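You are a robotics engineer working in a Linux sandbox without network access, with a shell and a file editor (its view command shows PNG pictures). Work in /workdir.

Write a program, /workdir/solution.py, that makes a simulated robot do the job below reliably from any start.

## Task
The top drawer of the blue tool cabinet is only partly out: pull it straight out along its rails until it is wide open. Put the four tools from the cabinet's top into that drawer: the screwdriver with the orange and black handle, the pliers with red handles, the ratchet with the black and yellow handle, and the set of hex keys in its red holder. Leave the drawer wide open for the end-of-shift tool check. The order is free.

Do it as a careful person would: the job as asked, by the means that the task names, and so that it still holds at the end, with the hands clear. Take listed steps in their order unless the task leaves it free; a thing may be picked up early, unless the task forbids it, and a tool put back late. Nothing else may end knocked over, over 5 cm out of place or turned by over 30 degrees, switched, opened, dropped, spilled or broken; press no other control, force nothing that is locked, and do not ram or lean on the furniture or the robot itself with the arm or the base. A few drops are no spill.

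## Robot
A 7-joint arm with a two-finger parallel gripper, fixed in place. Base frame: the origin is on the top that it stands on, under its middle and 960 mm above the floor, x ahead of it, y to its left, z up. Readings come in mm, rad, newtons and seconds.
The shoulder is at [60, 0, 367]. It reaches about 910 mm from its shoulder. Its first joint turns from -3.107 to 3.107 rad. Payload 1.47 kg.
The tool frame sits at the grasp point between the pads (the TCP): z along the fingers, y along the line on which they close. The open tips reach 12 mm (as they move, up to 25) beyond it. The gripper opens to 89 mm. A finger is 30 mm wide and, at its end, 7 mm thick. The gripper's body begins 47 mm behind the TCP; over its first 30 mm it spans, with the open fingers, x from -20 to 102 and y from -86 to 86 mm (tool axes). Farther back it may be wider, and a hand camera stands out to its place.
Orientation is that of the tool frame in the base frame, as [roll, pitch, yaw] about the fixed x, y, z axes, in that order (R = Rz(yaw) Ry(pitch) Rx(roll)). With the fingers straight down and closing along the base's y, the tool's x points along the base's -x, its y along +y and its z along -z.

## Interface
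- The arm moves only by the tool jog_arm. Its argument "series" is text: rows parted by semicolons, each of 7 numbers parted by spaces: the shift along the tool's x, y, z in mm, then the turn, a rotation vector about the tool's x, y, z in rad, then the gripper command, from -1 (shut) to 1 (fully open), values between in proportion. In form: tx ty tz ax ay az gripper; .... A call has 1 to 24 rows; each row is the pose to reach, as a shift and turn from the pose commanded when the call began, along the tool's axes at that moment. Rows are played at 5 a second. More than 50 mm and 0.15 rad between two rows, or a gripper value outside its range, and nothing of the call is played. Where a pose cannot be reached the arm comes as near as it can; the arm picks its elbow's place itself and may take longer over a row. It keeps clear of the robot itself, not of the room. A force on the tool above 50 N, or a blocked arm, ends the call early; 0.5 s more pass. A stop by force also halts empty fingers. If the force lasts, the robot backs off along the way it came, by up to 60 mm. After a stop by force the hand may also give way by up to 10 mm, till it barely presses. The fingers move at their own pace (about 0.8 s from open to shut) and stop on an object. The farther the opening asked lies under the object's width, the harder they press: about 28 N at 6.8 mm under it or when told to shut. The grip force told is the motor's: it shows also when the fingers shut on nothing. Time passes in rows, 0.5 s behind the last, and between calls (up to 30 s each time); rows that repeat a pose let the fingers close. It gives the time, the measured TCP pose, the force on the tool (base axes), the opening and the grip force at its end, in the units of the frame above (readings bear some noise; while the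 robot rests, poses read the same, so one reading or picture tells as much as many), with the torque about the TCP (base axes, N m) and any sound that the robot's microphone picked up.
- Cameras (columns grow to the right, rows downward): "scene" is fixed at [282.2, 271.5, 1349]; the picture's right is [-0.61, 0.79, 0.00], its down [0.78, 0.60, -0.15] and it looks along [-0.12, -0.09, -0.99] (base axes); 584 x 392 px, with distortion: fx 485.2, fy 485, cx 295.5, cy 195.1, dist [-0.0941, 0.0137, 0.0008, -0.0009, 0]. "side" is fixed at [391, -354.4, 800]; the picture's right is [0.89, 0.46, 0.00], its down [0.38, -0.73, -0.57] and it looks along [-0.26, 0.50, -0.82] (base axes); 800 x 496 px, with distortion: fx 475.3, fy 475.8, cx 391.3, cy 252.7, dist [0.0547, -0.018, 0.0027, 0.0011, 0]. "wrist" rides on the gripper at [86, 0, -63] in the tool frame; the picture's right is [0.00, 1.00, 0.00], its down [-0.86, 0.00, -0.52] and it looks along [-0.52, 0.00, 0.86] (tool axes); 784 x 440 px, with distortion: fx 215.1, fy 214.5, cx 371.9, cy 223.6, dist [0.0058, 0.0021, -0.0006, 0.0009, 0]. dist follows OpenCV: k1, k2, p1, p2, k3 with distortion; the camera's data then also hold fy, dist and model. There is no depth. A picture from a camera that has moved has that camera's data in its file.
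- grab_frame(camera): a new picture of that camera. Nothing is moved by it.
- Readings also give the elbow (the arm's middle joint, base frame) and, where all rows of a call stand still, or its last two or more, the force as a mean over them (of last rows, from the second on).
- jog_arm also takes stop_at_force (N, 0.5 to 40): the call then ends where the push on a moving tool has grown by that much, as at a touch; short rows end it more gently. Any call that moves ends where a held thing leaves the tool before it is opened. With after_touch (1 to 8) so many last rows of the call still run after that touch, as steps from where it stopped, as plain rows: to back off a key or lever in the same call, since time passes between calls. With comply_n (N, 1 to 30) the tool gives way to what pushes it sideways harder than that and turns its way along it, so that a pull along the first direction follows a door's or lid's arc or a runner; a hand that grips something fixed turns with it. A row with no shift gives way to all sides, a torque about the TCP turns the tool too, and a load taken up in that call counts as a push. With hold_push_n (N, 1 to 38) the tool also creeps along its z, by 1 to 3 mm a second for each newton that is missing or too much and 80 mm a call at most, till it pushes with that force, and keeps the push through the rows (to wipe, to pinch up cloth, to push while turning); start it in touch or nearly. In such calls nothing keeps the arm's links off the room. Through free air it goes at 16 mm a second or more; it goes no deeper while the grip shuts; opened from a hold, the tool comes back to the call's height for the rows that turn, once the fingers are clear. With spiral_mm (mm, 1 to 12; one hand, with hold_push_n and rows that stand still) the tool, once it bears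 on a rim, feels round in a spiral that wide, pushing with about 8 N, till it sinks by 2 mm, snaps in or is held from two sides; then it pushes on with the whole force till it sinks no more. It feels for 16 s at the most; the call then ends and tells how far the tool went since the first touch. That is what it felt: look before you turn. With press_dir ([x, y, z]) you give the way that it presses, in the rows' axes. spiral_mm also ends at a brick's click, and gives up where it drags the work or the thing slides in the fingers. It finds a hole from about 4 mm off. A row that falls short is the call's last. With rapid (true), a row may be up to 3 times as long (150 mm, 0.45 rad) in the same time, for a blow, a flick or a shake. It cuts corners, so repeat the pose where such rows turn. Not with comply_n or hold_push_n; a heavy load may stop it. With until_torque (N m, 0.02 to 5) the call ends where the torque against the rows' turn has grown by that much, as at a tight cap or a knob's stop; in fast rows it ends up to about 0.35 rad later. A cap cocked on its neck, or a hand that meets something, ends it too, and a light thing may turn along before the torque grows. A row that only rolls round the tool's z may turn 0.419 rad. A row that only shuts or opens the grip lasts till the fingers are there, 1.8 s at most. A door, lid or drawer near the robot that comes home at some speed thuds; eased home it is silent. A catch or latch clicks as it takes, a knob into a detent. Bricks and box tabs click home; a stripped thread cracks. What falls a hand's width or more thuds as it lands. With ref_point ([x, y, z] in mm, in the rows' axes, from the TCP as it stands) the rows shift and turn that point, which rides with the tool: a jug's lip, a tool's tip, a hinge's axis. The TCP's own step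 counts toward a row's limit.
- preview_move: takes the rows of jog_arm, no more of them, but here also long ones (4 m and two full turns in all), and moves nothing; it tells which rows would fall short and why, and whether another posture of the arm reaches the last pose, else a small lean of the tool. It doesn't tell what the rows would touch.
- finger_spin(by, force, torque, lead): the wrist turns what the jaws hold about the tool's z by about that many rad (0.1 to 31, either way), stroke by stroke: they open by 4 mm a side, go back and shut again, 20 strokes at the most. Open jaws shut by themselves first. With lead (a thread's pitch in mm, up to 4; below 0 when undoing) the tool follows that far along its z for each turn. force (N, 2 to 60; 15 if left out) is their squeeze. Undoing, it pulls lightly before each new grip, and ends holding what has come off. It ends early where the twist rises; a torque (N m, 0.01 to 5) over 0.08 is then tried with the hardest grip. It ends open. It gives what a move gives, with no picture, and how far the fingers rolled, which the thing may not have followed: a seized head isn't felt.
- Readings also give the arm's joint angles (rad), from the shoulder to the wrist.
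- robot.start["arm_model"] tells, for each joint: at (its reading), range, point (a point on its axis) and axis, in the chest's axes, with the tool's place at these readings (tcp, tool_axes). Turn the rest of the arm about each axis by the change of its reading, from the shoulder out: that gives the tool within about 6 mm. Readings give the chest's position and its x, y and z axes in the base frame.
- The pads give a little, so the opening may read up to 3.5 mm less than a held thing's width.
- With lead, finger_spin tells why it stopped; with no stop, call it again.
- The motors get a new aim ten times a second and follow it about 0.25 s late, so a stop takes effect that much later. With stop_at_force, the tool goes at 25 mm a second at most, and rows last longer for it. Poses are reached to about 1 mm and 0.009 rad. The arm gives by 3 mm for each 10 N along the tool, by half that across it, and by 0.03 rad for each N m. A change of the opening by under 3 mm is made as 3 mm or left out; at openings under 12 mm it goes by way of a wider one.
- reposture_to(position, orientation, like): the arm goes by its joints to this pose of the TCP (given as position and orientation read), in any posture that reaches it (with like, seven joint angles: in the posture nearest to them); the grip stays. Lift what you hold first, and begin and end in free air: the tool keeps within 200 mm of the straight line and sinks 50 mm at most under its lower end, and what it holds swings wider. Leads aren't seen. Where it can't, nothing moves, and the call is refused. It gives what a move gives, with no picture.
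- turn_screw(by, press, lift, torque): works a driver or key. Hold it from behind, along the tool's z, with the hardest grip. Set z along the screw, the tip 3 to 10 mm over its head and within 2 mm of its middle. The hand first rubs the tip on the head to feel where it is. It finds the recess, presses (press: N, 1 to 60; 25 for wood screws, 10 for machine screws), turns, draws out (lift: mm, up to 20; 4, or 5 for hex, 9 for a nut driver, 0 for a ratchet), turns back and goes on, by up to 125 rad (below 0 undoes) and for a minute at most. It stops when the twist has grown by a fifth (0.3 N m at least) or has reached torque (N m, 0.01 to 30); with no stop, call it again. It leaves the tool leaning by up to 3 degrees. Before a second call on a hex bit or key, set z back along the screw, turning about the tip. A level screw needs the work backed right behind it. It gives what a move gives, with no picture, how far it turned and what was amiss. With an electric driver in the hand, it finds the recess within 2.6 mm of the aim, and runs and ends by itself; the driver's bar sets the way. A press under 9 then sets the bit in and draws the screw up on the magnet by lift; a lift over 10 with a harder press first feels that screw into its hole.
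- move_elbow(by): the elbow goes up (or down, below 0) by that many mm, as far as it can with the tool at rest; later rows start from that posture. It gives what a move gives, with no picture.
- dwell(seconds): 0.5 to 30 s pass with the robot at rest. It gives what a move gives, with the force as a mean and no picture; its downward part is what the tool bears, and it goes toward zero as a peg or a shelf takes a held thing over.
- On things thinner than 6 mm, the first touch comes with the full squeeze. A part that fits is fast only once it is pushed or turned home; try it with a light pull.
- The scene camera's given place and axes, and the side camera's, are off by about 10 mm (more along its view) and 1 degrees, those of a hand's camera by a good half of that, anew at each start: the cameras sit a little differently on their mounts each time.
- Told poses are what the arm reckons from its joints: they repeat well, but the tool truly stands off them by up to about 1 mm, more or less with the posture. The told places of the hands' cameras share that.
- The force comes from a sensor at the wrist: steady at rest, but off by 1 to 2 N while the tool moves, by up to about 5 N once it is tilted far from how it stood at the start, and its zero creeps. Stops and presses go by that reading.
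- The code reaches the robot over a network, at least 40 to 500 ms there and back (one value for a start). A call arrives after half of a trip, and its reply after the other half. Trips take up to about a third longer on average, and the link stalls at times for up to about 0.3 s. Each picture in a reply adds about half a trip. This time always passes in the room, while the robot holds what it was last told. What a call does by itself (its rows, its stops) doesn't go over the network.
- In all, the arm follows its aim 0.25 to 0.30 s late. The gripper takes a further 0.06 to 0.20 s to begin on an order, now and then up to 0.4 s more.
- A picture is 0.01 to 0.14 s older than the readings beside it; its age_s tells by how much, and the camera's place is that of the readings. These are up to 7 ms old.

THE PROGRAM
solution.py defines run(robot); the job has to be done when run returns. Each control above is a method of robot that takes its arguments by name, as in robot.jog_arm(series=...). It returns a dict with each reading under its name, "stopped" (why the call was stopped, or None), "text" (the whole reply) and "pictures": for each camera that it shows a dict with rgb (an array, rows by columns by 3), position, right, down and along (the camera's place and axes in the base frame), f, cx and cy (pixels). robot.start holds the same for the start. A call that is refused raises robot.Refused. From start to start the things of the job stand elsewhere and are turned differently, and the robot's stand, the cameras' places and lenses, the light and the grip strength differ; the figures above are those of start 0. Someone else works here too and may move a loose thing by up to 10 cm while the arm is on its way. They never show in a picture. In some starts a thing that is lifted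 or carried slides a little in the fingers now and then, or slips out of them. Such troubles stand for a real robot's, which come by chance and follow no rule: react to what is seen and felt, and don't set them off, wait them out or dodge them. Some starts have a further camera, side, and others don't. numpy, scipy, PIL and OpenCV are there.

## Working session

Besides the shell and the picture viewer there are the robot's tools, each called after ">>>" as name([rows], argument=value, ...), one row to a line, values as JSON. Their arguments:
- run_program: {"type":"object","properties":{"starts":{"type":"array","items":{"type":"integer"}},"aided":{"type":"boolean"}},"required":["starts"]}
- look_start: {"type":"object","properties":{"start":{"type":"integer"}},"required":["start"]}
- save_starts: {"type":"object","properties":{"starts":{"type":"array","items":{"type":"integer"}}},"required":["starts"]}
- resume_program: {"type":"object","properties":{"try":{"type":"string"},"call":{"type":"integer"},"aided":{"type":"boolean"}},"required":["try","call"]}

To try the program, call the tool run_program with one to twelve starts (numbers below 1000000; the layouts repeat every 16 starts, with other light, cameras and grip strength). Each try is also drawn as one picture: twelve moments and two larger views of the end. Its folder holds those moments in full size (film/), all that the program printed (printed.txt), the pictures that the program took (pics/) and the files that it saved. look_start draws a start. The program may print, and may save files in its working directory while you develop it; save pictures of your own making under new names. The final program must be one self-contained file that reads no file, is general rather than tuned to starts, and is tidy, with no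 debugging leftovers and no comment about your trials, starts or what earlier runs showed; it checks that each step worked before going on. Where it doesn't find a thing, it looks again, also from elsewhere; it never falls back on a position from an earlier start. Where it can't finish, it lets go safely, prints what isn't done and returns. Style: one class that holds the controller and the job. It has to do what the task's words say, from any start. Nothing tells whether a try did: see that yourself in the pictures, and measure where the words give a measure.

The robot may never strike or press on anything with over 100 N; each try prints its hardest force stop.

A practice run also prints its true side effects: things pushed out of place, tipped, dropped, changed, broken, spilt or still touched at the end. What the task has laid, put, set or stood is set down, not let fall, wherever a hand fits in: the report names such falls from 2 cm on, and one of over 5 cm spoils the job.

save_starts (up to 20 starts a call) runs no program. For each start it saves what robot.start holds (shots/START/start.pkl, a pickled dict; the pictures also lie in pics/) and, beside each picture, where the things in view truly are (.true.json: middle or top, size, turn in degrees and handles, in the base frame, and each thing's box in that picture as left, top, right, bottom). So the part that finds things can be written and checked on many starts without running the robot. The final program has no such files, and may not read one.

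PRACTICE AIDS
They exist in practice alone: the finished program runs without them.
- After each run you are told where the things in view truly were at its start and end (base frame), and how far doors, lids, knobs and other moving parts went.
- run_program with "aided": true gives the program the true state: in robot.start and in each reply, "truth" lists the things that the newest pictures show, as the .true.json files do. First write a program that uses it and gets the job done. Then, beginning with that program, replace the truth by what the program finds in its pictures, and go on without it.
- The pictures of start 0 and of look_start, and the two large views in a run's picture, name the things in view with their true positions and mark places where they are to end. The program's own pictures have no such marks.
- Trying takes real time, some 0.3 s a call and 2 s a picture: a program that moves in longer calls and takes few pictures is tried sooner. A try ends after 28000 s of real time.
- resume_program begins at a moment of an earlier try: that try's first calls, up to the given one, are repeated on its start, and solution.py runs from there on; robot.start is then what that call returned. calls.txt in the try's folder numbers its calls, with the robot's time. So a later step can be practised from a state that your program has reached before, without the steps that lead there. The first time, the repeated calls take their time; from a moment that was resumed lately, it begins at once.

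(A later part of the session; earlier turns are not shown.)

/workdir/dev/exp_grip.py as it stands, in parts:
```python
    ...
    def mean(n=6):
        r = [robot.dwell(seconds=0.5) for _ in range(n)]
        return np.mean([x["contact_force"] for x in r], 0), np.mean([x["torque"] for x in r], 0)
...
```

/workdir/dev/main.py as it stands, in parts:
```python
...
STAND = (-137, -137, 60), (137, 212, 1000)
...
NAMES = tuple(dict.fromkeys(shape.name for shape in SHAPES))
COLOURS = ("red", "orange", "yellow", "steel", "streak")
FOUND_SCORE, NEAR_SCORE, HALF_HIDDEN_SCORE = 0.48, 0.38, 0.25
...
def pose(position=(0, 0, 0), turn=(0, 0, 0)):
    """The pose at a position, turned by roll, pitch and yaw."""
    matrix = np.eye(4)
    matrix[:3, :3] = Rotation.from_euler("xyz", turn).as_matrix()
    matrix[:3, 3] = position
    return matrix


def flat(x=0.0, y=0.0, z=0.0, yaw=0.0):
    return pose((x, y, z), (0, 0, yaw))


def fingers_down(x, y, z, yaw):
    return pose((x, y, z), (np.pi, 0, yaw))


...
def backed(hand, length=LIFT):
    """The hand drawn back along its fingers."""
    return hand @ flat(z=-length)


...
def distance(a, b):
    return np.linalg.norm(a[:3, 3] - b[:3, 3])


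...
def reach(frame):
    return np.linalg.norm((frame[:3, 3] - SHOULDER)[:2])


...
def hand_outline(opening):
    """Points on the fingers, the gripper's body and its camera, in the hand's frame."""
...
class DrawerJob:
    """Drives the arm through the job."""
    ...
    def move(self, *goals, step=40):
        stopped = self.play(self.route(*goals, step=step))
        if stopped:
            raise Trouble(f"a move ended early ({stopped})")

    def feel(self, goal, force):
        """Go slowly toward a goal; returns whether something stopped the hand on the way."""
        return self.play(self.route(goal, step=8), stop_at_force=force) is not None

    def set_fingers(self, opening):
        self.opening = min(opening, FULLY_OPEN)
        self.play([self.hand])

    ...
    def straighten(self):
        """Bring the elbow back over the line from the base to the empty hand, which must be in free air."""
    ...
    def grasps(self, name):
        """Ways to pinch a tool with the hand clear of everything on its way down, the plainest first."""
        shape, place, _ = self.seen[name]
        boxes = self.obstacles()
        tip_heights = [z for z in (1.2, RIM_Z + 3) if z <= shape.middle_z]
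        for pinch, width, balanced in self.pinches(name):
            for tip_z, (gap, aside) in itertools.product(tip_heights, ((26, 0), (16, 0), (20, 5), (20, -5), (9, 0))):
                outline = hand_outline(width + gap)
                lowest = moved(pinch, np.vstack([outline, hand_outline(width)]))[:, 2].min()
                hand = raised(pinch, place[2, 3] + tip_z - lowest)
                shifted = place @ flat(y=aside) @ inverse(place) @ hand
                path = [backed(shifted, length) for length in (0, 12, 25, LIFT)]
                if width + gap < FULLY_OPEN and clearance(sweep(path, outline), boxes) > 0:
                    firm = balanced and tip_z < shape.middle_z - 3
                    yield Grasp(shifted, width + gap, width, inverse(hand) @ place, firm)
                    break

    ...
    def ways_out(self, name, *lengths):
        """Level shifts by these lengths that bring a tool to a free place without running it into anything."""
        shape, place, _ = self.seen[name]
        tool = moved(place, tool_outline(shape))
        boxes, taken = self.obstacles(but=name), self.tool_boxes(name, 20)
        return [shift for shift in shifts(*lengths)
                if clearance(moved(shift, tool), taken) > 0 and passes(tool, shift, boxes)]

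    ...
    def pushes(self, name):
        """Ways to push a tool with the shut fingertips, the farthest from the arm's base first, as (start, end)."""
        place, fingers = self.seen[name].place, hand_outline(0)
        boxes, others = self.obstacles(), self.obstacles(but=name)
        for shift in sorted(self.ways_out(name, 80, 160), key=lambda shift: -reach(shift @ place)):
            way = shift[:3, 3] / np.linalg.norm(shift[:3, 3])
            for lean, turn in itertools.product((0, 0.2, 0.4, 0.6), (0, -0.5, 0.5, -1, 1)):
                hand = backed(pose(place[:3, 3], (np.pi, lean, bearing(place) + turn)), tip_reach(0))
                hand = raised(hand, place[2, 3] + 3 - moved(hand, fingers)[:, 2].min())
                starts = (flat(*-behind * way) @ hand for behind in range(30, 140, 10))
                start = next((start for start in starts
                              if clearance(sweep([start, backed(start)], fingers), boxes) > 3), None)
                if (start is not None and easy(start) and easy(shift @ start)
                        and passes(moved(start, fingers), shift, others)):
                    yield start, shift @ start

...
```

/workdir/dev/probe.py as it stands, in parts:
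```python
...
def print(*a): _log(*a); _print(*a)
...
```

```bash
cd /workdir && grep -v "see hex\|see ratchet\|see screw" runs/028_start0/log.txt | sed -n '/STOW pliers/,$p' | cut -c1-190 | grep -v "pliers/[4-7] 0.4" | awk '/STOW/{p=($2=="pliers")} p' | head -90
```

```text
STOW pliers
  grasp pliers [-52.   48.3  26.4] [0.  0.  2.9] open 41 twist 0.56 DRAG
  46 jog_ t194 [274 165 127] q [ 0.6 -0.2  0.1  3.   0.1  0.4 -0.6] F [0.2 0.1 0.5] w 88.8 
  47 see pliers/7 0.69 [181.  90.   0.] -96 err -4.5 10.5 -13.5 truez 8.0 tilt 1
  grasp pliers [-52.   48.3  26.4] [0.  0.  2.9] open 41 twist 0.56 DRAG
  49 jog_ t197 [274 165 127] q [ 0.6 -0.2  0.1  3.   0.1  0.4 -0.6] F [0.4 0.1 0.5] w 40.7 mean force: [0.46, 0.08, 0.51]
  50 jog_ t199 [235 136  71] q [ 0.5  0.   0.2  3.1  0.1  0.  -0.6] F [0.5 0.1 0.4] w 40.7 
  51 jog_ t201 [235 136  27] q [ 0.6  0.3  0.1  3.   0.1 -0.2 -0.6] F [ 0.8 -0.1  0.4] w 40.7 
  52 see pliers/7 0.51 [180.  90.   0.] -96 err -4.7 9.6 -13.5 truez 8.0 tilt 1
  53 jog_ t204 [234 136  27] q [ 0.6  0.3  0.1  3.   0.1 -0.2 -0.6] F [-0.5  0.5  0.7] w 13.7 mean force: [0.22, 0.21, 0.41]
slide pliers False
  55 jog_ t205 [235 136  30] q [ 0.6  0.3  0.1  3.   0.1 -0.2 -0.6] F [ 0.2  0.  -1.9] w 13.7 
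  56 jog_ t210 [327  98  31] q [ 0.3  0.4 -0.   2.8 -0.1 -0.  -0.8] F [ 0.4  0.5 -2. ] w 13.7 
  57 jog_ t211 [327  98  27] q [ 0.3  0.4 -0.   2.8 -0.1 -0.1 -0.8] F [ 0.5  0.3 -1.6] w 13.7 
  58 jog_ t213 [327  98  28] q [ 0.3  0.4 -0.   2.8 -0.1 -0.1 -0.8] F [ 0.2 -0.1  0.1] w 31.4 mean force: [0.3, -0.06, -0.3]
  59 jog_ t214 [326  97  73] q [ 0.3  0.1  0.   2.9 -0.   0.1 -0.8] F [0.6 0.2 0.1] w 31.4 
  60 jog_ t215 [327  98 120] q [ 0.3 -0.1  0.1  2.9  0.   0.3 -0.9] F [1.  0.2 0.1] w 31.4 
  61 jog_ t218 [415  -5 220] q [ 0.  -0.2 -0.   2.6 -0.   0.7 -0. ] F [0.4 0.  0.7] w 88.8 
  62 see pliers/4 0.62 [255. -84.   0.] 85 err 130.6 -18.7 171.5 truez 8.0 tilt 1
  62 see pliers/6 0.76 [275.  42.   0.] -99 err 6.3 7.5 -12.5 truez 8.0 tilt 1
  62 see pliers/7 0.70 [276.  52.   0.] -98 err -4.4 9.3 -11.5 truez 8.0 tilt 1
STOW pliers
  grasp pliers [ 0.  0. 18.] [0.   0.   3.14] open 85 twist 1.21 
  108 jog_ t316 [326  51 118] q [ 0.3 -0.1 -0.1  3.  -0.   0.3 -1.2] F [0.4 0.2 0. ] w 88.8 
  109 see pliers/6 0.76 [275.  43.   0.] -98 err 4.3 7.9 -11.5 truez 8.0 tilt 1
  grasp pliers [ 0. -0. 18.] [0.   0.   3.14] open 85 twist 1.22 
  111 jog_ t319 [326  51 118] q [ 0.3 -0.1 -0.1  3.  -0.   0.3 -1.2] F [ 0.4  0.3 -0.1] w 84.7 mean force: [0.43, 0.26, -0.04]
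  112 jog_ t320 [274  44  63] q [ 0.2  0.1  0.   3.1  0.1 -0.  -1.3] F [ 0.3  0.7 -0.2] w 84.7 
  113 jog_ t323 [275  44  18] q [ 0.2  0.4  0.1  3.   0.1 -0.3 -1.3] F [0.6 0.6 0.3] w 84.7 
  114 see pliers/6 0.67 [275.  43.   0.] -98 err 4.3 7.9 -11.5 truez 8.0 tilt 1
  115 jog_ t326 [276  44  23] q [ 0.2  0.4  0.1  3.   0.1 -0.3 -1.3] F [-3.3  0.  15.5] w 51.1 mean force: [-1.45, -0.1, 12.64]
Looking again: the grip on the pliers had the wrong width.
  116 dwel t328 [276  44  23] q [ 0.2  0.4  0.1  3.   0.1 -0.3 -1.3] F [-1.4 -0.9 21.4] w 51.1 mean force: [-2.23, -0.5, 17.48]
  117 jog_ t329 [276  44  23] q [ 0.2  0.4  0.1  3.   0.1 -0.3 -1.3] F [0.6 0.  0.3] w 69.2 mean force: [0.4, 0.09, 0.64]
  118 jog_ t331 [276  43  63] q [ 0.2  0.1  0.   3.1  0.1 -0.  -1.3] F [ 0.4  0.4 -0.2] w 69.2 
  119 jog_ t332 [325  53 120] q [ 0.2 -0.2 -0.   3.  -0.   0.3 -1.2] F [0.6 0.2 0.4] w 69.2 
  120 jog_ t334 [399  71 199] q [ 0.2 -0.2  0.   2.7  0.   0.7 -0.8] F [0.2 0.1 0.2] w 88.8 
  121 see pliers/4 0.86 [276.  42.   0.] -97 err -0.1 -0.5 -1.5 truez 8.0 tilt 1
  121 see pliers/5 0.52 [275.  47.   0.] -93 err -4.1 -2.4 2.5 truez 8.0 tilt 1
STOW pliers
  grasp pliers [ 0.   0.  23.9] [0.   0.   3.14] open 76 twist 1.25 
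  123 jog_ t340 [325  52 124] q [ 0.2 -0.2 -0.   3.  -0.   0.4 -1.2] F [0.3 0.3 0.3] w 88.8 
  124 see pliers/4 0.86 [276.  42.   0.] -96 err -0.1 -0.5 -0.5 truez 8.0 tilt 1
  grasp pliers [ 0.   0.  23.9] [0.   0.   3.14] open 76 twist 1.27 
  126 jog_ t343 [325  52 124] q [ 0.2 -0.2 -0.   3.  -0.   0.4 -1.2] F [0.1 0.4 0.3] w 77.0 mean force: [0.06, 0.45, 0.28]
  127 jog_ t344 [276  42  69] q [ 0.2  0.   0.   3.1  0.1  0.  -1.3] F [ 0.3 -0.3  0.3] w 77.0 
  128 jog_ t347 [277  42  24] q [ 0.2  0.4  0.1  3.   0.1 -0.3 -1.4] F [ 0.4  0.1 -0.1] w 77.0 
  129 see pliers/4 0.78 [276.  41.   0.] -95 err 0.9 -0.5 0.5 truez 8.0 tilt 1
  130 jog_ t350 [276  42  24] q [ 0.2  0.4  0.1  3.   0.1 -0.3 -1.3] F [ 0.5  0.2 -0.1] w 51.1 mean force: [0.43, 0.07, 0.18]
  132 jog_ t352 [276  42  69] q [ 0.3  0.  -0.1  3.1  0.1  0.  -1.4] F [ 0.5  0.  -1.6] w 51.1 
  133 jog_ t355 [334 160  69] q [ 0.9  0.2 -0.3  2.8  0.4  0.2  0.2] F [ 0.5  0.4 -2.4] w 51.1 
  134 jog_ t360 [152 395 -40] q [ 1.5  0.8 -0.1  2.3  0.6  0.1  0.9] F [ 1.   0.1 -1.6] w 50.7 
  135 jog_ t361 [112 418 -39] q [ 1.6  0.8 -0.1  2.3  0.6  0.1  1. ] F [ 0.3 -0.1 -1.9] w 50.7 
  136 jog_ t364 [112 418 -84] q [ 1.6  0.9 -0.   2.2  0.6  0.1  1. ] F [ 0.7  0.5 -1.6] w 50.7 stopped in row 7: TOUCH
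  137 jog_ t366 [112 417 -84] q [ 1.6  0.9 -0.   2.2  0.6  0.   1. ] F [ 0.5 -0.2  0.2] w 68.8 mean force: [0.44, -0.15, -0.26]
  138 jog_ t367 [112 417 -39] q [ 1.6  0.8 -0.1  2.3  0.6  0.1  1. ] F [0.7 0.  0.3] w 68.8 
  139 jog_ t369 [111 417  46] q [ 1.8  0.5 -0.3  2.4  0.5  0.3  1.1] F [0.5 0.  0.6] w 88.8 
  140 see pliers/4 0.85 [ 111.  417. -108.] -179 err 0.6 -1.5 0.5 truez -100.0 tilt 1
  141 jog_ t378 [111 417 119] q [ 1.9  0.3 -0.5  2.4  0.3  0.5  1.2] F [0.1 0.5 0.9] w 88.8 
  142 jog_ t380 [315 401 131] q [ 1.5  0.4 -0.5  2.2  0.4  0.6  0.7] F [0.3 0.3 0.3] w 88.8 
  143 see pliers/4 0.89 [ 112.  416. -108.] -179 err -0.5 0.5 0.5 truez -100.0 tilt 1
  143 see pliers/5 0.51 [ 114.  419. -108.] -174 err -2.3 -2.7 5.5 truez -100.0 tilt 1
  144 jog_ t388 [316 400 130] q [ 1.5  0.4 -0.5  2.2  0.4  0.6  0.7] F [0.3 0.2 0.3] w 88.8 
  drawer True 374.0 375.0
All four tools lie in the wide open drawer.
cpu 57.1
```

```bash
cd /workdir/dev && python - <<'E'
s=open('main.py').read()
def rep(a,b,n=1):
    global s
    assert s.count(a)==n,(a,s.count(a))
    s=s.replace(a,b)
rep("np.vstack([outline, hand_outline(width)])","np.vstack([outline, hand_outline(min(width, WIDEST_GRIP))])")
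rep('''COLOURS = (''','''WIDEST_GRIP = 52.0
COLOURS = (''')
open('main.py','w').write(s)
E
cd /workdir; cat > /tmp/t.py <<'E'
_run = run
def run(robot):
    job = DrawerJob(robot)
    job.move(fingers_down(400, 0, 200, 0)); job.straighten()
    truth = {t["name"]: t for t in robot.start["truth"]}
    name, half = (("hex key set", 18) if abs(truth["hex key set"]["centre"][0] - 259) < 5 else ("ratchet", 12))
    x, y, _ = truth[name]["centre"]
    if name == "ratchet": y -= 10
    def h(x, y, z): return flat(x, y, z) @ pose(turn=(0, 0.45, 0)) @ fingers_down(0, 0, 24.5, 0)
    job.opening = 0
    job.move(h(x + 60, y, 120), h(x + 60, y, 11))
    job.feel(h(152 + half + 15, y + (15 if half == 18 else 0), 11), 10)
    job.move(backed(job.hand), fingers_down(400, 0, 200, 0))
    print("SETUP", [t for t in robot.grab_frame(camera="wrist")["truth"] if t["name"] == name])
    robot.start = robot.dwell(seconds=0.5) | {"pictures": robot.start["pictures"]}
    _run(robot)
E
cat dev/main.py dev/probe.py /tmp/t.py > solution.py
```

```text
(no output)
```

>>> run_program(starts=[0,3], aided=true)

```text
start 0: the program ran to its end; ended at 297 s after 138 calls; force stops 0; side effects: none; picture: runs/029_start0/film.png
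truly, at the start (base frame, mm): top tool cabinet drawer middle [200.0, 209.0, -88.0], slid to 130.0 (shut 0.0, open 375.0); cross screwdriver middle [471.0, 94.0, 15.0], turned -112.0 degrees; pliers middle [247.0, 97.0, 8.0], turned -160.0 degrees; ratchet middle [390.0, -120.0, 16.0], turned 129.0 degrees; hex key set middle [259.0, -118.0, 14.0], turned 88.0 degrees
truly, at the end (base frame, mm): top tool cabinet drawer middle [200.0, 454.0, -88.0], slid to 375.0 (shut 0.0, open 375.0); cross screwdriver middle [329.0, 489.0, -93.0], turned -179.0 degrees; top tool cabinet drawer inside top [200.0, 364.0, -108.0], turned -180.0 degrees; pliers middle [328.0, 426.0, -100.0], turned -179.0 degrees; ratchet middle [111.0, 486.0, -92.0], turned 180.0 degrees; hex key set middle [114.0, 418.0, -94.0], turned -180.0 degrees
truly, parts that move: top tool cabinet drawer slides from 0 (shut) to 375 (open) mm: 130 at the start, 130 to 375 on the way, 375 at the end; second tool cabinet drawer slides from 0 (shut) to 375 (open) mm: 0 at the start, 0 to 0 on the way, 0 at the end
SETUP [{'name': 'hex key set', 'centre': [166.0, -131.0, 14.0], 'size': [105.0, 36.0, 28.0], 'yaw': 128.0, 'tilt': 0, 'foot_top_z': [0.0, 28.0]}]
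CAB [198.5 208.9] 0.51 mount [-0.5  1.7 -1.5] [ 0.24 -0.58 -0.1 ]
slide hex keys True
All four tools lie in the wide open drawer.
cpu 57.7

start 3: the program ran to its end; ended at 352 s after 179 calls; force stops 0; side effects: none; picture: runs/029_start3/film.png
truly, at the start (base frame, mm): top tool cabinet drawer middle [200.0, 209.0, -88.0], slid to 130.0 (shut 0.0, open 375.0); cross screwdriver middle [484.0, 53.0, 15.0], turned -97.0 degrees; pliers middle [382.0, 106.0, 8.0], turned -96.0 degrees; ratchet middle [282.0, 33.0, 16.0], turned -90.0 degrees; hex key set middle [448.0, -94.0, 14.0], turned 10.0 degrees
truly, at the end (base frame, mm): top tool cabinet drawer middle [200.0, 454.0, -88.0], slid to 375.0 (shut 0.0, open 375.0); cross screwdriver middle [333.0, 418.0, -93.0], turned 180.0 degrees; top tool cabinet drawer inside top [200.0, 364.0, -108.0], turned -180.0 degrees; pliers middle [335.0, 496.0, -100.0], turned -179.0 degrees; ratchet middle [112.0, 489.0, -92.0], turned 0.0 degrees; hex key set middle [117.0, 419.0, -94.0], turned 0.0 degrees
truly, parts that move: top tool cabinet drawer slides from 0 (shut) to 375 (open) mm: 130 at the start, 130 to 375 on the way, 375 at the end
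SETUP [{'name': 'ratchet', 'centre': [268.0, 32.0, 16.0], 'size': [199.0, 34.0, 32.0], 'yaw': -82.0, 'tilt': 0, 'foot_top_z': [0.0, 32.0], 'handles': [[261.0, 84.0, 12.0]]}]
CAB [200.9 210.6] -0.01 mount [ 1.   3.5 -9. ] [-0.57  0.12  0.04]
Looking again: the fingers met something on their way down to the ratchet.
Looking again: a move ended early (stopped in row 4: the held thing left the tool; the commanded pose is now the measured one).
slide ratchet True
Looking again: a move ended early (stopped in row 4: the held thing left the tool; the commanded pose is now the measured one).
All four tools lie in the wide open drawer.
cpu 65.6
```

```bash
cd /workdir && grep -v "see hex\|see pliers\|see screw" runs/029_start3/log.txt | awk '/STOW/{p=($2=="ratchet")} p' | cut -c1-190 | head -100; head -8 runs/029_start3/calls.txt
```

```text
STOW ratchet
  grasp ratchet [37.   0.  26.3] [-0.  0.  0.] open 40 twist -1.39 
  66 jog_ t160 [330  -7 126] q [-0.2 -0.2  0.2  3.   0.1  0.4  1.3] F [-0.3  0.1  0.3] w 88.8 
  67 see ratchet/3 0.71 [270.  28.   0.] -81 err 3.8 1.4 1.0 truez 16.0 tilt 0
  grasp ratchet [37.   0.  26.3] [-0.  0.  0.] open 40 twist -1.38 
  69 jog_ t163 [331  -7 126] q [-0.2 -0.2  0.2  3.   0.1  0.4  1.3] F [-0.4  0.   0.7] w 40.3 mean force: [-0.35, -0.05, 0.56]
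  70 jog_ t164 [274  -8  72] q [-0.2  0.   0.2  3.1  0.   0.   1.4] F [-0.2 -0.5  0.5] w 40.3 
  71 jog_ t167 [276  -8  39] q [-0.1  0.3  0.   3.1  0.1 -0.2  1.3] F [ 0.7 -0.5  0.5] w 40.3 stopped in row 6: TOUCH
Looking again: the fingers met something on their way down to the ratchet.
  72 jog_ t168 [275  -8  84] q [-0.3 -0.1  0.4  3.1  0.3  0.1  1.2] F [-0.5 -0.7  0.4] w 40.3 
  73 jog_ t170 [329 -10 121] q [-0.4 -0.2  0.4  3.   0.2  0.3  1.2] F [-0.2 -0.1  0.5] w 40.3 
  74 jog_ t173 [416  -4 220] q [-0.2 -0.2  0.2  2.6  0.1  0.8 -0.1] F [-0.8 -0.6 -0.2] w 88.8 
  75 see ratchet/3 0.69 [194.  60.   0.] -59 err 3.1 2.2 1.0 truez 16.0 tilt 0
STOW ratchet
  grasp ratchet [42.3  0.  30.3] [-0.    0.45 -0.  ] open 40 twist -1.19 
  93 jog_ t203 [330  13 126] q [-0.4  0.   0.2  2.7  0.5  0.8  0.5] F [ 0.5 -0.8  0.7] w 88.8 
  94 see ratchet/3 0.65 [194.  58.   0.] -59 err 5.1 1.3 1.0 truez 16.0 tilt 0
  grasp ratchet [44.6  0.  29.6] [-0.   0.3  0. ] open 40 twist -1.16 
  96 jog_ t205 [330  13 126] q [-0.4  0.   0.2  2.7  0.5  0.8  0.5] F [ 0.6 -0.6  0.5] w 40.3 mean force: [0.47, -0.68, 0.46]
  97 jog_ t207 [224   8  73] q [-0.3 -0.1  0.2  3.1  0.8  0.4  0.2] F [-0.2 -0.5  0.6] w 40.3 
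  98 jog_ t210 [216  20  29] q [-0.3  0.3  0.4  3.   1.4  0.2 -0.2] F [-0.3 -0.7  0.5] w 40.1 
  99 see ratchet/3 0.52 [194.  52.   0.] -60 err 11.2 -1.6 -0.0 truez 16.0 tilt 0
  100 jog_ t212 [216  20  30] q [-0.3  0.3  0.4  3.   1.4  0.1 -0.2] F [ 0.5 -1.2  0.5] w 15.1 mean force: [-0.33, -1.06, 1.65]
slide ratchet True
  102 jog_ t214 [216  20  32] q [-0.3  0.3  0.4  3.   1.3  0.2 -0.2] F [ 0.  -0.8 -1.7] w 15.1 
  103 jog_ t219 [309 -19  32] q [-0.2  0.3  0.1  2.8  0.7  0.3  0.2] F [-0.1 -0.8 -2. ] w 15.1 
  104 jog_ t220 [308 -19  30] q [-0.2  0.3  0.1  2.8  0.7  0.3  0.2] F [ 0.2 -0.9 -1.6] w 15.1 
  105 jog_ t222 [308 -19  30] q [-0.2  0.3  0.1  2.8  0.7  0.3  0.2] F [ 0.1 -0.6  0.6] w 32.9 mean force: [0.03, -0.39, 0.19]
  106 jog_ t223 [315 -30  72] q [-0.2  0.2 -0.   2.8  0.5  0.5  0.3] F [-0.1 -0.5  0.6] w 32.9 
  107 jog_ t224 [328 -32 120] q [-0.2 -0.  -0.1  2.8  0.4  0.6  0.5] F [ 0.2 -0.5  0.3] w 32.9 
  108 jog_ t229 [401  71 200] q [ 0.1 -0.2  0.1  2.6  0.   0.7 -0.8] F [-0.3 -0.3  0.3] w 88.8 
  109 see ratchet/3 0.74 [284.  23.   0.] -59 err 0.9 1.3 -1.0 truez 16.0 tilt 0
STOW ratchet
  grasp ratchet [37.  -0.  26.3] [-0.  0.  0.] open 40 twist -1.0 
  127 jog_ t260 [331  -9 127] q [-0.2 -0.2  0.2  3.   0.1  0.4  0.9] F [ 0.2 -0.1  0.6] w 88.3 
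  128 see ratchet/3 0.74 [284.  21.   0.] -58 err 3.3 0.7 -0.0 truez 16.0 tilt 0
  grasp ratchet [37.  -0.  26.3] [-0.  0. -0.] open 40 twist -0.97 
  130 jog_ t262 [331  -9 127] q [-0.2 -0.2  0.2  3.   0.1  0.4  0.9] F [0.2 0.1 0.7] w 39.6 mean force: [0.19, -0.03, 0.64]
  131 jog_ t263 [304 -11  71] q [-0.3  0.1  0.2  3.  -0.2  0.1  1.1] F [ 0.2 -0.2  0.5] w 39.6 
  132 jog_ t266 [303 -11  27] q [ 0.   0.4 -0.1  3.  -0.3 -0.2  1.2] F [0.1 0.  0.2] w 39.6 
  133 see ratchet/3 0.43 [282.  22.   0.] -58 err 1.3 -0.3 -0.0 truez 16.0 tilt 0
  134 jog_ t268 [303 -11  27] q [ 0.   0.4 -0.1  3.  -0.3 -0.2  1.2] F [ 0.  -1.4  0.5] w 15.1 mean force: [-0.14, -0.29, 0.57]
  136 jog_ t270 [302 -11  72] q [-0.3  0.1  0.2  3.  -0.2  0.1  1.1] F [-0.4 -0.1 -2.1] w 15.1 
  137 jog_ t273 [374 160  71] q [-0.   0.3  0.4  2.6 -0.5  0.3  0.9] F [-0.1 -0.3 -2.3] w 15.1 
  138 jog_ t277 [207 441 -36] q [ 1.   0.8  0.2  2.1 -0.6  0.3  1.7] F [-0.2 -0.3 -2.1] w 15.1 
  139 jog_ t279 [154 488 -36] q [ 1.1  0.9  0.2  2.  -0.6  0.3  1.8] F [ 0.1 -0.3 -2.4] w 15.1 
  140 jog_ t282 [152 489 -82] q [ 1.1  1.   0.2  1.9 -0.6  0.3  1.8] F [ 0.  -0.6 -1.8] w 15.1 stopped in row 7: TOUCH
  141 jog_ t283 [152 489 -82] q [ 1.1  1.   0.2  1.9 -0.6  0.3  1.8] F [ 0.  -0.3  0.2] w 33.6 mean force: [0.02, -0.49, -0.07]
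  142 jog_ t285 [153 490 -36] q [ 1.1  0.9  0.2  2.  -0.6  0.3  1.8] F [-0.4 -0.5 -0.1] w 33.6 
  143 jog_ t287 [153 489  48] q [ 1.   0.7  0.3  2.1 -0.5  0.5  1.7] F [-0.1 -0.6  0. ] w 88.8 
  144 see ratchet/3 0.67 [ 115.  489. -108.] -0 err 3.0 -0.4 -0.0 truez -92.0 tilt 0
  145 jog_ t294 [153 488 120] q [ 0.9  0.5  0.4  2.1 -0.4  0.6  1.6] F [-0.3 -0.3  0.1] w 88.8 
  146 jog_ t298 [400  72 200] q [ 0.2 -0.2  0.   2.7  0.   0.7 -0.8] F [ 0.  -0.3  0. ] w 88.8 
1 4.8 s jog_arm
2 6.6 s jog_arm
3 8.2 s reposture_to
4 10.4 s jog_arm
5 14.1 s jog_arm
6 16.1 s jog_arm
7 16.4 s grab_frame
8 17.8 s dwell
```

```bash
cd /workdir; cat > /tmp/t.py <<'E'
_run = run
def run(robot):
    job = DrawerJob(robot)
    job.move(fingers_down(400, 0, 200, 0)); job.straighten()
    truth = {t["name"]: t for t in robot.start["truth"]}
    name, half = (("hex key set", 18) if abs(truth["hex key set"]["centre"][0] - 259) < 5 else ("ratchet", 14))
    x, y, _ = truth[name]["centre"]
    if name != "ratchet":
        job.move(fingers_down(x + 20, y, 120, -np.pi / 2), fingers_down(x, y, 70, -np.pi / 2), fingers_down(x, y, 26, -np.pi / 2))
        job.set_fingers(0); y = -40
        job.feel(fingers_down(x + 10, y, 29, -np.pi / 2), 10); job.set_fingers(60); x += 10
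        job.move(fingers_down(x + 10, y, 80, -np.pi / 2), fingers_down(380, y, 130, 0))
    def h(x, y, z): return flat(x, y, z) @ pose(turn=(0, 0.3, 0)) @ fingers_down(0, 0, 16, 0)
    job.opening = 76
    if name == "ratchet": y += 10
    job.move(h(x + 45, y, 120), h(x + 45, y, 7))
    job.move(h(150 + half + 15, y, 7), step=6)
    job.move(backed(job.hand), fingers_down(400, 0, 200, 0))
    print("SETUP", [t for t in robot.grab_frame(camera="wrist")["truth"] if t["name"] == name])
    robot.start = robot.dwell(seconds=0.5) | {"pictures": robot.start["pictures"]}
    _run(robot)
E
cat dev/main.py dev/probe.py /tmp/t.py > solution.py
```

```text
(no output)
```

>>> run_program(starts=[16,19], aided=true)

```text
start 16: the program ran to its end; ended at 501 s after 182 calls; force stops 0; side effects: none; picture: runs/030_start16/film.png
truly, at the start (base frame, mm): top tool cabinet drawer middle [200.0, 209.0, -88.0], slid to 130.0 (shut 0.0, open 375.0); cross screwdriver middle [471.0, 94.0, 15.0], turned -112.0 degrees; pliers middle [247.0, 97.0, 8.0], turned -160.0 degrees; ratchet middle [390.0, -120.0, 16.0], turned 129.0 degrees; hex key set middle [259.0, -118.0, 14.0], turned 88.0 degrees
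truly, at the end (base frame, mm): top tool cabinet drawer middle [200.0, 454.0, -88.0], slid to 375.0 (shut 0.0, open 375.0); cross screwdriver middle [336.0, 349.0, -100.0], turned 179.0 degrees; top tool cabinet drawer inside top [200.0, 364.0, -108.0], turned 180.0 degrees; pliers middle [122.0, 499.0, -100.0], turned 180.0 degrees; ratchet middle [120.0, 421.0, -92.0], turned 180.0 degrees; hex key set middle [138.0, 110.0, 14.0], turned 101.0 degrees
truly, parts that move: top tool cabinet drawer slides from 0 (shut) to 375 (open) mm: 130 at the start, 130 to 375 on the way, 375 at the end
SETUP [{'name': 'hex key set', 'centre': [151.0, -38.0, 14.0], 'size': [105.0, 36.0, 28.0], 'yaw': 90.0, 'tilt': 0, 'foot_top_z': [0.0, 28.0]}]
CAB [201. 212.] -0.5 mount [ 0.6 -2.2 11.1] [0.34 0.31 0.09]
Looking again: a move ended early (stopped in row 19: the held thing left the tool; the commanded pose is now the measured one).
push hex keys
push hex keys
Looking again: there was no room to grip or push the hex keys.
push hex keys
Looking again: there was no room to grip or push the hex keys.
push hex keys
Looking again: there was no room to grip or push the hex keys.
push hex keys
Looking again: there was no room to grip or push the hex keys.
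push hex keys
Looking again: there was no room to grip or push the hex keys.
push hex keys
Looking again: there was no room to grip or push the hex keys.
push hex keys
Looking again: there was no room to grip or push the hex keys.
push hex keys
Looking again: there was no room to grip or push the hex keys.
push hex keys
Looking again: there was no room to grip or push the hex keys.
Not done: the hex keys didn't show in the drawer.
cpu 207.0

start 19: the program ran to its end; ended at 414 s after 188 calls; force stops 0; side effects: none; picture: runs/030_start19/film.png
truly, at the start (base frame, mm): top tool cabinet drawer middle [200.0, 209.0, -88.0], slid to 130.0 (shut 0.0, open 375.0); cross screwdriver middle [484.0, 53.0, 15.0], turned -97.0 degrees; pliers middle [382.0, 106.0, 8.0], turned -96.0 degrees; ratchet middle [282.0, 33.0, 16.0], turned -90.0 degrees; hex key set middle [448.0, -94.0, 14.0], turned 10.0 degrees
truly, at the end (base frame, mm): top tool cabinet drawer middle [200.0, 454.0, -88.0], slid to 375.0 (shut 0.0, open 375.0); cross screwdriver middle [335.0, 417.0, -93.0], turned -180.0 degrees; top tool cabinet drawer inside top [200.0, 364.0, -108.0], turned 180.0 degrees; pliers middle [339.0, 497.0, -100.0], turned 180.0 degrees; ratchet middle [116.0, 420.0, -92.0], turned 0.0 degrees; hex key set middle [120.0, 490.0, -94.0], turned 0.0 degrees
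truly, parts that move: top tool cabinet drawer slides from 0 (shut) to 375 (open) mm: 130 at the start, 130 to 375 on the way, 375 at the end; second tool cabinet drawer slides from 0 (shut) to 375 (open) mm: 0 at the start, 0 to 0 on the way, 0 at the end; third tool cabinet drawer slides from 0 (shut) to 375 (open) mm: 0 at the start, 0 to 0 on the way, 0 at the end
SETUP [{'name': 'ratchet', 'centre': [150.0, 24.0, 16.0], 'size': [199.0, 34.0, 32.0], 'yaw': -76.0, 'tilt': 0, 'foot_top_z': [0.0, 32.0], 'handles': [[138.0, 75.0, 12.0]]}]
CAB [200.8 213.1] -0.34 mount [ 3.7 -5.3  2.7] [0.61 0.76 0.07]
push ratchet
Looking again: the fingers met something on their way down to the hex keys.
push ratchet
slide ratchet False
slide ratchet True
All four tools lie in the wide open drawer.
cpu 132.8
```

```bash
cd /workdir && grep -v "see ratc\|see pliers\|see screw" runs/030_start16/log.txt | awk '/STOW/{p=($2=="hex")} p' | cut -c1-170 | head -24;  echo; grep -v "see ratc\|see pliers\|see hex" runs/030_start16/log.txt | awk '/STOW/{p=($2=="screwdriver")} p' | cut -c1-190 | head -60; echo;  grep -v "see hex\|see pliers\|see screw" runs/030_start19/log.txt | awk '/STOW/{p=($2=="ratchet")} p' | cut -c1-170 | head -60
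```

```text
STOW hex keys
push hex keys
  74 jog_ t205 [ 266 -177  124] q [-0.3  0.2 -0.2  2.5 -0.4  1.  -0.3] F [ 0.3 -0.3  0.4] w 88.9 
  75 see hex keys/0 0.51 [147. -36.   0.] 90 err 2.5 4.2 -0.5 truez 14.0 tilt 0
  76 jog_ t208 [ 266 -177  124] q [-0.3  0.2 -0.2  2.5 -0.4  1.  -0.3] F [0.2 0.  0.4] w 0.0 mean force: [0.3, -0.18, 0.54]
  77 jog_ t209 [ 186 -110   69] q [-0.2  0.2 -0.2  2.8 -0.4  0.7 -0.1] F [ 0.4 -0.2  0.2] w 0.0 
  78 jog_ t212 [ 162 -112   32] q [-0.2  0.4 -0.3  2.9 -0.5  0.5 -0.1] F [ 0.5  0.  -0.1] w 0.0 
  79 jog_ t219 [161  47  32] q [-0.1  0.3  0.3  2.9 -0.1  0.5  0.2] F [ 0.5 -0.4  0.7] w 0.0 
  80 jog_ t220 [186  50  69] q [-0.1  0.2  0.3  2.9  0.   0.7  0.1] F [ 0.6 -0.2  0.4] w 0.0 
  81 jog_ t221 [311  99 120] q [-0.1  0.3  0.4  2.4  0.   1.1  0.2] F [ 0.4 -0.1  0.4] w 0.0 
  82 jog_ t224 [415  -4 220] q [-0.2 -0.2  0.2  2.6  0.1  0.8 -0. ] F [0.6 0.1 0.6] w 88.9 
  83 see hex keys/0 0.71 [136. 114.   0.] 102 err 4.1 0.8 0.5 truez 14.0 tilt 0
  83 see hex keys/1 0.51 [170. 115.   0.] 103 err -0.8 -31.9 1.5 truez 14.0 tilt 0
  84 jog_ t229 [399  70 200] q [ 0.  -0.2  0.2  2.7  0.1  0.7 -0.8] F [0.3 0.1 0.2] w 88.9 
  86 jog_ t233 [324 402 129] q [ 0.5  0.4  0.4  2.2 -0.3  0.6  1.2] F [ 0.3 -0.5  0.2] w 88.9 
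STOW hex keys
push hex keys
Looking again: there was no room to grip or push the hex keys.
  135 jog_ t336 [415  -4 265] q [ 0.  -0.3 -0.1  2.5 -0.   0.9  0. ] F [0.4 0.1 0.3] w 88.9 
  136 jog_ t338 [400  70 200] q [ 0.3 -0.2 -0.1  2.7 -0.   0.7 -0.8] F [0.3 0.  0.2] w 88.9 
  137 see hex keys/0 0.76 [136. 113.   0.] 101 err 3.2 1.9 -0.5 truez 14.0 tilt 0
  137 see hex keys/1 0.56 [167. 117.   0.] 101 err 1.1 -30.1 -0.5 truez 14.0 tilt 0
STOW hex keys
push hex keys

STOW screwdriver
  grasp screwdriver [-42.  -0.  26.] [0.   0.   3.14] open 59 twist 0.89 
  23 jog_ t86 [488 131 126] q [ 0.1  0.3  0.2  2.3 -0.1  0.5 -0.8] F [-0.1  0.2 -0.1] w 88.9 
  24 see screwdriver/2 0.71 [470.  95.   0.] -112 err -0.1 -1.1 -0.5 truez 15.0 tilt 0
  grasp screwdriver [-42.  -0.  26.] [0.   0.   3.14] open 59 twist 0.87 
  26 jog_ t88 [488 131 126] q [ 0.1  0.3  0.2  2.3 -0.1  0.5 -0.8] F [-0.1  0.3  0.2] w 58.8 mean force: [-0.13, 0.24, 0.12]
  27 jog_ t89 [486 134  71] q [ 0.2  0.4  0.1  2.3 -0.2  0.4 -0.7] F [0.2 0.6 0.7] w 58.8 
  28 jog_ t92 [485 134  26] q [ 0.2  0.6  0.1  2.3 -0.2  0.3 -0.7] F [0.1 0.4 0.3] w 58.8 
  29 see screwdriver/2 0.43 [470.  94.   0.] -113 err 0.9 -1.1 -1.5 truez 15.0 tilt 0
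  30 jog_ t94 [485 133  26] q [ 0.2  0.6  0.1  2.3 -0.2  0.3 -0.7] F [0.1 0.3 0.4] w 33.2 mean force: [-0.01, 0.34, 0.43]
  32 jog_ t96 [484 133  72] q [ 0.1  0.4  0.1  2.3 -0.2  0.4 -0.8] F [-0.1  0.3 -0.5] w 33.2 
  33 jog_ t99 [378 160  71] q [ 0.6  0.3 -0.1  2.7  0.1  0.2  0.4] F [ 0.2  0.3 -0.4] w 32.9 
  34 jog_ t103 [380 489 -39] q [ 1.   1.  -0.1  1.6  0.1  0.5  0.9] F [0.5 0.5 0.5] w 10.8 stopped in row 19: the held thing left the tool; the commanded pose is now the measured one
Looking again: a move ended early (stopped in row 19: the held thing left the tool; the commanded pose is now the measured one).
  35 dwel t105 [380 488 -39] q [ 1.   1.  -0.1  1.6  0.1  0.5  0.9] F [0.3 0.2 0.6] w 0.0 mean force: [0.32, 0.26, 0.5]
  36 jog_ t106 [380 489 -39] q [ 1.   1.  -0.1  1.6  0.1  0.5  0.9] F [0.  0.3 0.5] w 17.8 mean force: [0.26, 0.26, 0.47]
  37 jog_ t108 [380 489   6] q [ 1.   0.9 -0.1  1.7  0.1  0.6  0.9] F [-0.2  0.3  0.2] w 17.8 
  38 jog_ t110 [380 490 120] q [ 1.1  0.7 -0.1  1.7  0.1  0.8  1. ] F [0.2 0.3 0.3] w 17.8 
  39 jog_ t113 [413  -5 221] q [ 0.5 -0.3 -0.5  2.6 -0.2  0.8  0.1] F [0.  0.2 0.2] w 88.5 
  40 repo t115 [413  -5 220] q [-0.  -0.2 -0.   2.6  0.   0.8  0. ] F [-0.1  0.1  0.4] w 88.5 
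  42 jog_ t123 [400  70 200] q [ 0.2 -0.2  0.   2.7  0.   0.7 -0.8] F [0.1 0.3 0.2] w 88.5 
  44 jog_ t127 [325 400 131] q [ 0.7  0.4  0.3  2.2 -0.2  0.6  1.2] F [-0.1  0.3  0.4] w 88.5 
  45 see screwdriver/2 0.75 [ 335.  473. -108.] -167 err 0.1 3.2 2.5 truez -100.0 tilt 173
STOW screwdriver
  grasp screwdriver [-42.  -0.  26.] [0.   0.   3.14] open 59 twist -0.77 
  116 jog_ t292 [376 483  60] q [ 0.7  0.8  0.3  1.8 -0.3  0.6  1. ] F [-0.1 -0.7  0.5] w 88.9 
  117 see screwdriver/2 0.77 [ 336.  476. -108.] -169 err -0.8 0.1 0.5 truez -100.0 tilt 173
  grasp screwdriver [-42.  -0.  26.] [0.   0.   3.14] open 59 twist -0.81 
  119 jog_ t294 [376 483  60] q [ 0.7  0.8  0.3  1.8 -0.3  0.6  1. ] F [ 0.5 -0.2 -0.1] w 58.8 mean force: [0.33, -0.14, 0.23]
  120 jog_ t296 [377 485 -37] q [ 0.8  1.   0.2  1.6 -0.3  0.5  1. ] F [0.3 0.  0.2] w 58.8 
  121 jog_ t298 [378 484 -82] q [ 0.8  1.2  0.2  1.6 -0.3  0.5  1. ] F [ 0.7 -0.3  0.6] w 58.8 
  122 see screwdriver/2 0.56 [ 348.  478. -108.] -169 err -12.8 0.0 0.5 truez -100.0 tilt 173
  123 jog_ t300 [378 484 -82] q [ 0.8  1.1  0.2  1.6 -0.3  0.5  1. ] F [0.1 0.  0.4] w 33.2 mean force: [0.35, -0.04, 0.48]
  125 jog_ t302 [377 483 -37] q [ 0.8  1.   0.2  1.6 -0.3  0.5  1. ] F [ 0.4 -0.1 -1. ] w 33.2 
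  126 jog_ t304 [380 348 -37] q [ 0.7  0.8  0.1  2.1 -0.4  0.2  1.1] F [ 0.7  0.  -0.4] w 33.2 
  127 jog_ t307 [379 349 -82] q [ 0.7  1.   0.1  2.  -0.4  0.2  1.1] F [-0.1 -0.2  0.9] w 33.2 stopped in row 7: TOUCH
  128 jog_ t308 [379 349 -82] q [ 0.7  1.   0.1  2.  -0.4  0.2  1.1] F [ 0.4 -0.1  0.4] w 51.1 mean force: [0.34, -0.13, 0.5]
  129 jog_ t309 [379 348 -37] q [ 0.7  0.8  0.1  2.1 -0.3  0.2  1.1] F [0.7 0.1 0.2] w 51.1 
  130 jog_ t311 [380 349  49] q [ 0.6  0.6  0.2  2.2 -0.3  0.4  1. ] F [ 0.3 -0.1 -0.3] w 88.9 
  131 see screwdriver/2 0.74 [ 337.  349. -108.] 180 err -1.2 0.2 0.5 truez -100.0 tilt 173
  132 jog_ t317 [379 349 120] q [ 0.6  0.4  0.3  2.2 -0.2  0.5  1. ] F [ 0.3 -0.2  0.1] w 88.9 
  133 jog_ t320 [415  -6 220] q [ 0.  -0.2 -0.1  2.6 -0.   0.8  0. ] F [ 0.2 -0.1  0.3] w 88.9 

STOW ratchet
push ratchet
  67 jog_ t175 [233 207 124] q [0.3 0.2 0.3 2.5 0.2 1.  0.3] F [-0.3 -0.6  0.1] w 88.9 
  68 see ratchet/3 0.61 [148.  25.   0.] -77 err -1.6 -1.6 -1.3 truez 16.0 tilt 0
  69 jog_ t177 [233 207 124] q [0.3 0.2 0.3 2.5 0.2 1.  0.3] F [-0.2 -0.6  0.3] w 0.0 mean force: [-0.18, -0.56, 0.17]
  70 jog_ t178 [190 156  69] q [0.3 0.3 0.3 2.7 0.2 0.8 0.2] F [ 0.  -0.4  0.2] w 0.0 
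  71 jog_ t181 [166 148  32] q [0.4 0.4 0.3 2.7 0.2 0.6 0.2] F [-0.2 -0.4  0.4] w 0.0 
  72 jog_ t185 [166  76  32] q [0.3 0.3 0.2 2.9 0.1 0.5 0.1] F [-0.1 -0.5  0.3] w 0.0 stopped in row 11: TOUCH
  73 jog_ t186 [190  83  70] q [0.3 0.2 0.2 2.8 0.1 0.7 0.1] F [ 0.  -0.3  0.1] w 0.0 
  74 jog_ t187 [287 146 119] q [0.3 0.2 0.2 2.4 0.1 1.  0.1] F [-0.4 -0.5  0.2] w 0.0 
  75 jog_ t190 [414  -4 220] q [ 0.  -0.2 -0.   2.6 -0.   0.8  0. ] F [-0.1 -0.2  0.1] w 88.9 
  76 see ratchet/3 0.71 [149.   9.   0.] -72 err -0.9 1.6 0.7 truez 16.0 tilt 0
STOW ratchet
push ratchet
  89 jog_ t227 [ 267 -172  124] q [-0.2  0.2 -0.3  2.5 -0.3  1.  -0.3] F [ 0.2 -0.7  0.3] w 88.9 
  90 see ratchet/3 0.56 [154.   4.   0.] -71 err 6.0 4.7 1.7 truez 16.0 tilt 0
  91 jog_ t229 [ 267 -172  124] q [-0.2  0.2 -0.3  2.5 -0.3  1.  -0.3] F [ 0.  -0.2  0.1] w 0.0 mean force: [-0.13, -0.25, 0.17]
  92 jog_ t230 [ 188 -106   69] q [-0.1  0.2 -0.3  2.8 -0.4  0.7 -0.2] F [ 0.  -0.6  0.2] w 0.0 
  93 jog_ t232 [ 163 -110   32] q [-0.1  0.4 -0.3  2.9 -0.4  0.5 -0.1] F [ 0.  -0.2  0.4] w 0.0 
  94 jog_ t239 [164  21  32] q [-0.   0.3  0.1  2.9 -0.1  0.5  0.1] F [-0.1 -0.2  0. ] w 0.0 stopped in row 19: TOUCH
  95 jog_ t240 [188  24  69] q [-0.   0.2  0.2  2.9 -0.   0.7  0. ] F [ 0.  -0.3  0. ] w 0.0 
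  96 jog_ t241 [326  51 120] q [-0.   0.3  0.2  2.4 -0.   1.1  0.1] F [ 0.1 -0.3  0.1] w 0.0 
  97 jog_ t244 [399  71 200] q [ 0.1 -0.2  0.2  2.7  0.   0.7 -0.8] F [ 0.  -0.3 -0.1] w 88.4 
  98 see ratchet/3 0.63 [128. 119.   0.] -55 err -0.8 2.5 0.7 truez 16.0 tilt 0
STOW ratchet
  grasp ratchet [91.6  7.4 33.6] [-0.2  0.6  0. ] open 52 twist -1.33 DRAG
  123 jog_ t308 [323  58 126] q [-0.   0.2 -0.   2.5  0.4  1.   0.6] F [ 0.  -0.3  0.1] w 88.4 
  124 see ratchet/3 0.56 [129. 117.   0.] -55 err 2.2 2.6 0.7 truez 16.0 tilt 0
  grasp ratchet [90.1  7.4 33.8] [-0.2   0.45 -0.  ] open 52 twist -1.32 DRAG
  126 jog_ t322 [323  58 126] q [ 0.   0.2 -0.   2.5  0.4  1.   0.6] F [-0.1 -0.2  0.1] w 52.4 mean force: [-0.05, -0.25, 0.09]
  127 jog_ t324 [205  36  74] q [ 0.   0.  -0.   3.   0.5  0.6  0.5] F [ 0.3 -0.2  0.1] w 52.4 
  128 jog_ t326 [186  47  34] q [0.  0.3 0.1 3.  0.8 0.4 0.3] F [ 0.1 -0.4  0.3] w 52.4 
  129 see ratchet/3 0.31 [129. 109.   0.] -60 err 8.2 -2.4 -4.3 truez 16.0 tilt 0
  130 jog_ t328 [186  47  34] q [0.  0.3 0.1 3.  0.7 0.4 0.3] F [-1.1 -0.5  0.6] w 33.7 mean force: [-1.18, -0.63, 0.91]
slide ratchet False
  132 jog_ t330 [186  47  37] q [0.  0.3 0.1 3.  0.7 0.4 0.3] F [ 0.1 -0.2 -1.3] w 33.7 
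  133 jog_ t335 [278   9  37] q [ 0.   0.4 -0.1  2.7  0.4  0.6  0.4] F [-0.8 -0.4 -1.2] w 33.7 
  134 jog_ t335 [278   8  35] q [ 0.   0.4 -0.1  2.7  0.4  0.6  0.4] F [-0.8 -1.1  1.8] w 33.7 
  135 jog_ t337 [278   8  33] q [ 0.   0.4 -0.1  2.7  0.4  0.6  0.4] F [ 0.  -0.5  0.2] w 51.7 mean force: [-0.26, -0.54, 0.57]
  136 jog_ t338 [297  -2  74] q [ 0.   0.2 -0.2  2.7  0.3  0.7  0.5] F [-0.1 -0.2  0.1] w 51.7 
  137 jog_ t339 [330  -3 120] q [ 0.   0.1 -0.2  2.6  0.3  0.9  0.6] F [-0.1 -0.2 -0.1] w 51.7 
  138 jog_ t343 [402  72 200] q [ 0.3 -0.2 -0.1  2.6 -0.   0.7 -0.8] F [ 0.  -0.6 -0.2] w 88.9 
  139 see ratchet/3 0.71 [220.  81.   0.] -52 err -0.9 1.8 0.7 truez 16.0 tilt 0
STOW ratchet
  grasp ratchet [38.8 -0.  28.3] [-0.    0.15 -0.  ] open 40 twist -1.18 
  141 jog_ t348 [322  63 128] q [ 0.1 -0.2  0.1  2.9  0.3  0.5  0.8] F [ 0.  -0.3  0.1] w 88.9 
  142 see ratchet/3 0.72 [220.  79.   0.] -53 err 1.1 0.9 -0.3 truez 16.0 tilt 0
  grasp ratchet [38.8  0.  28.3] [-0.    0.15 -0.  ] open 40 twist -1.18 
  144 jog_ t351 [322  63 128] q [ 0.1 -0.2  0.1  2.9  0.3  0.5  0.8] F [ 0.  -0.3  0.1] w 40.0 mean force: [-0.04, -0.32, 0.05]
  145 jog_ t352 [247  42  72] q [ 0.  -0.   0.3  3.1  0.9  0.2  0.4] F [-0.1 -0.3  0. ] w 40.0 
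  146 jog_ t355 [243  47  28] q [-0.1  0.4  0.5  2.8  1.7 -0.  -0.4] F [-0.1 -0.6 -0.4] w 40.0 
  147 jog_ t356 [243  48  28] q [-0.   0.4  0.5  2.8  1.8 -0.  -0.5] F [ 0.5 -1.2  0.1] w 15.6 mean force: [-0.22, -0.91, 2.3]
slide ratchet True
  149 jog_ t358 [244  47  31] q [-0.1  0.4  0.5  2.9  1.7 -0.  -0.4] F [-0.1 -0.5 -2.5] w 15.6 
  150 jog_ t361 [294  27  31] q [0.  0.3 0.2 2.8 1.  0.1 0.1] F [ 0.1 -0.2  0. ] w 15.2 stopped in row 9: TOUCH
  151 jog_ t362 [294  27  31] q [0.  0.3 0.2 2.8 1.  0.1 0.1] F [-0.4 -1.   2.6] w 15.2 stopped in row 1: TOUCH
  152 jog_ t364 [294  27  31] q [0.  0.3 0.2 2.8 1.  0.1 0.1] F [ 0.  -0.4  0. ] w 32.8 mean force: [-0.09, -0.43, 0.15]
  153 jog_ t365 [298  22  76] q [ 0.2  0.  -0.1  3.   0.6  0.3  0.5] F [ 0.  -0.3 -0.1] w 32.8 
  154 jog_ t366 [330  24 120] q [ 0.2 -0.1 -0.2  2.9  0.2  0.5  0.7] F [-0.1 -0.3 -0.1] w 32.8 
  155 jog_ t368 [ 389 -118  200] q [-0.1 -0.2 -0.3  2.6 -0.1  0.7  0.9] F [-0.2 -0.6 -0.2] w 88.9 
```

```bash
cd /workdir/dev && python - <<'E'
s=open('main.py').read()
def rep(a,b,n=1):
    global s
    assert s.count(a)==n,(a,s.count(a))
    s=s.replace(a,b)
rep('''        """Ways to push a tool with the shut fingertips, the farthest from the arm's base first, as (start, end)."""
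        place, fingers = self.seen[name].place, hand_outline(0)
''','''        """Ways to push a tool with the shut fingertips, the farthest from the stand first, as (start, end)."""
        place, fingers, stand = self.seen[name].place, hand_outline(0), flat(*np.mean(STAND, 0))
''')
rep("self.ways_out(name, 80, 160), key=lambda shift: -reach(shift @ place))","self.ways_out(name, 60, 100, 140), key=lambda shift: -distance(shift @ place, stand))")
open('main.py','w').write(s)
E
cd /workdir; cat dev/main.py dev/probe.py /tmp/t.py > solution.py
```

```text
(no output)
```

>>> run_program(starts=[16], aided=true)

```text
start 16: the program ran to its end; ended at 429 s after 213 calls; force stops 0; side effects: none; picture: runs/031_start16/film.png
truly, at the start (base frame, mm): top tool cabinet drawer middle [200.0, 209.0, -88.0], slid to 130.0 (shut 0.0, open 375.0); cross screwdriver middle [471.0, 94.0, 15.0], turned -112.0 degrees; pliers middle [247.0, 97.0, 8.0], turned -160.0 degrees; ratchet middle [390.0, -120.0, 16.0], turned 129.0 degrees; hex key set middle [259.0, -118.0, 14.0], turned 88.0 degrees
truly, at the end (base frame, mm): top tool cabinet drawer middle [200.0, 454.0, -88.0], slid to 375.0 (shut 0.0, open 375.0); cross screwdriver middle [337.0, 418.0, -93.0], turned -180.0 degrees; top tool cabinet drawer inside top [200.0, 364.0, -108.0], turned 180.0 degrees; pliers middle [338.0, 496.0, -100.0], turned -179.0 degrees; ratchet middle [120.0, 491.0, -92.0], turned 180.0 degrees; hex key set middle [120.0, 421.0, -94.0], turned 180.0 degrees
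truly, parts that move: top tool cabinet drawer slides from 0 (shut) to 375 (open) mm: 130 at the start, 130 to 375 on the way, 375 at the end
SETUP [{'name': 'hex key set', 'centre': [150.0, -40.0, 14.0], 'size': [105.0, 36.0, 28.0], 'yaw': 90.0, 'tilt': 0, 'foot_top_z': [0.0, 28.0]}]
CAB [200.9 211.9] -0.49 mount [ 0.5 -1.8 11.3] [0.4  0.34 0.09]
Looking again: the screwdriver no longer lay where last seen.
push hex keys
Looking again: the grip on the ratchet had the wrong width.
Looking again: a move ended early (stopped in row 13: the held thing left the tool; the commanded pose is now the measured one).
slide hex keys True
All four tools lie in the wide open drawer.
cpu 88.5
```

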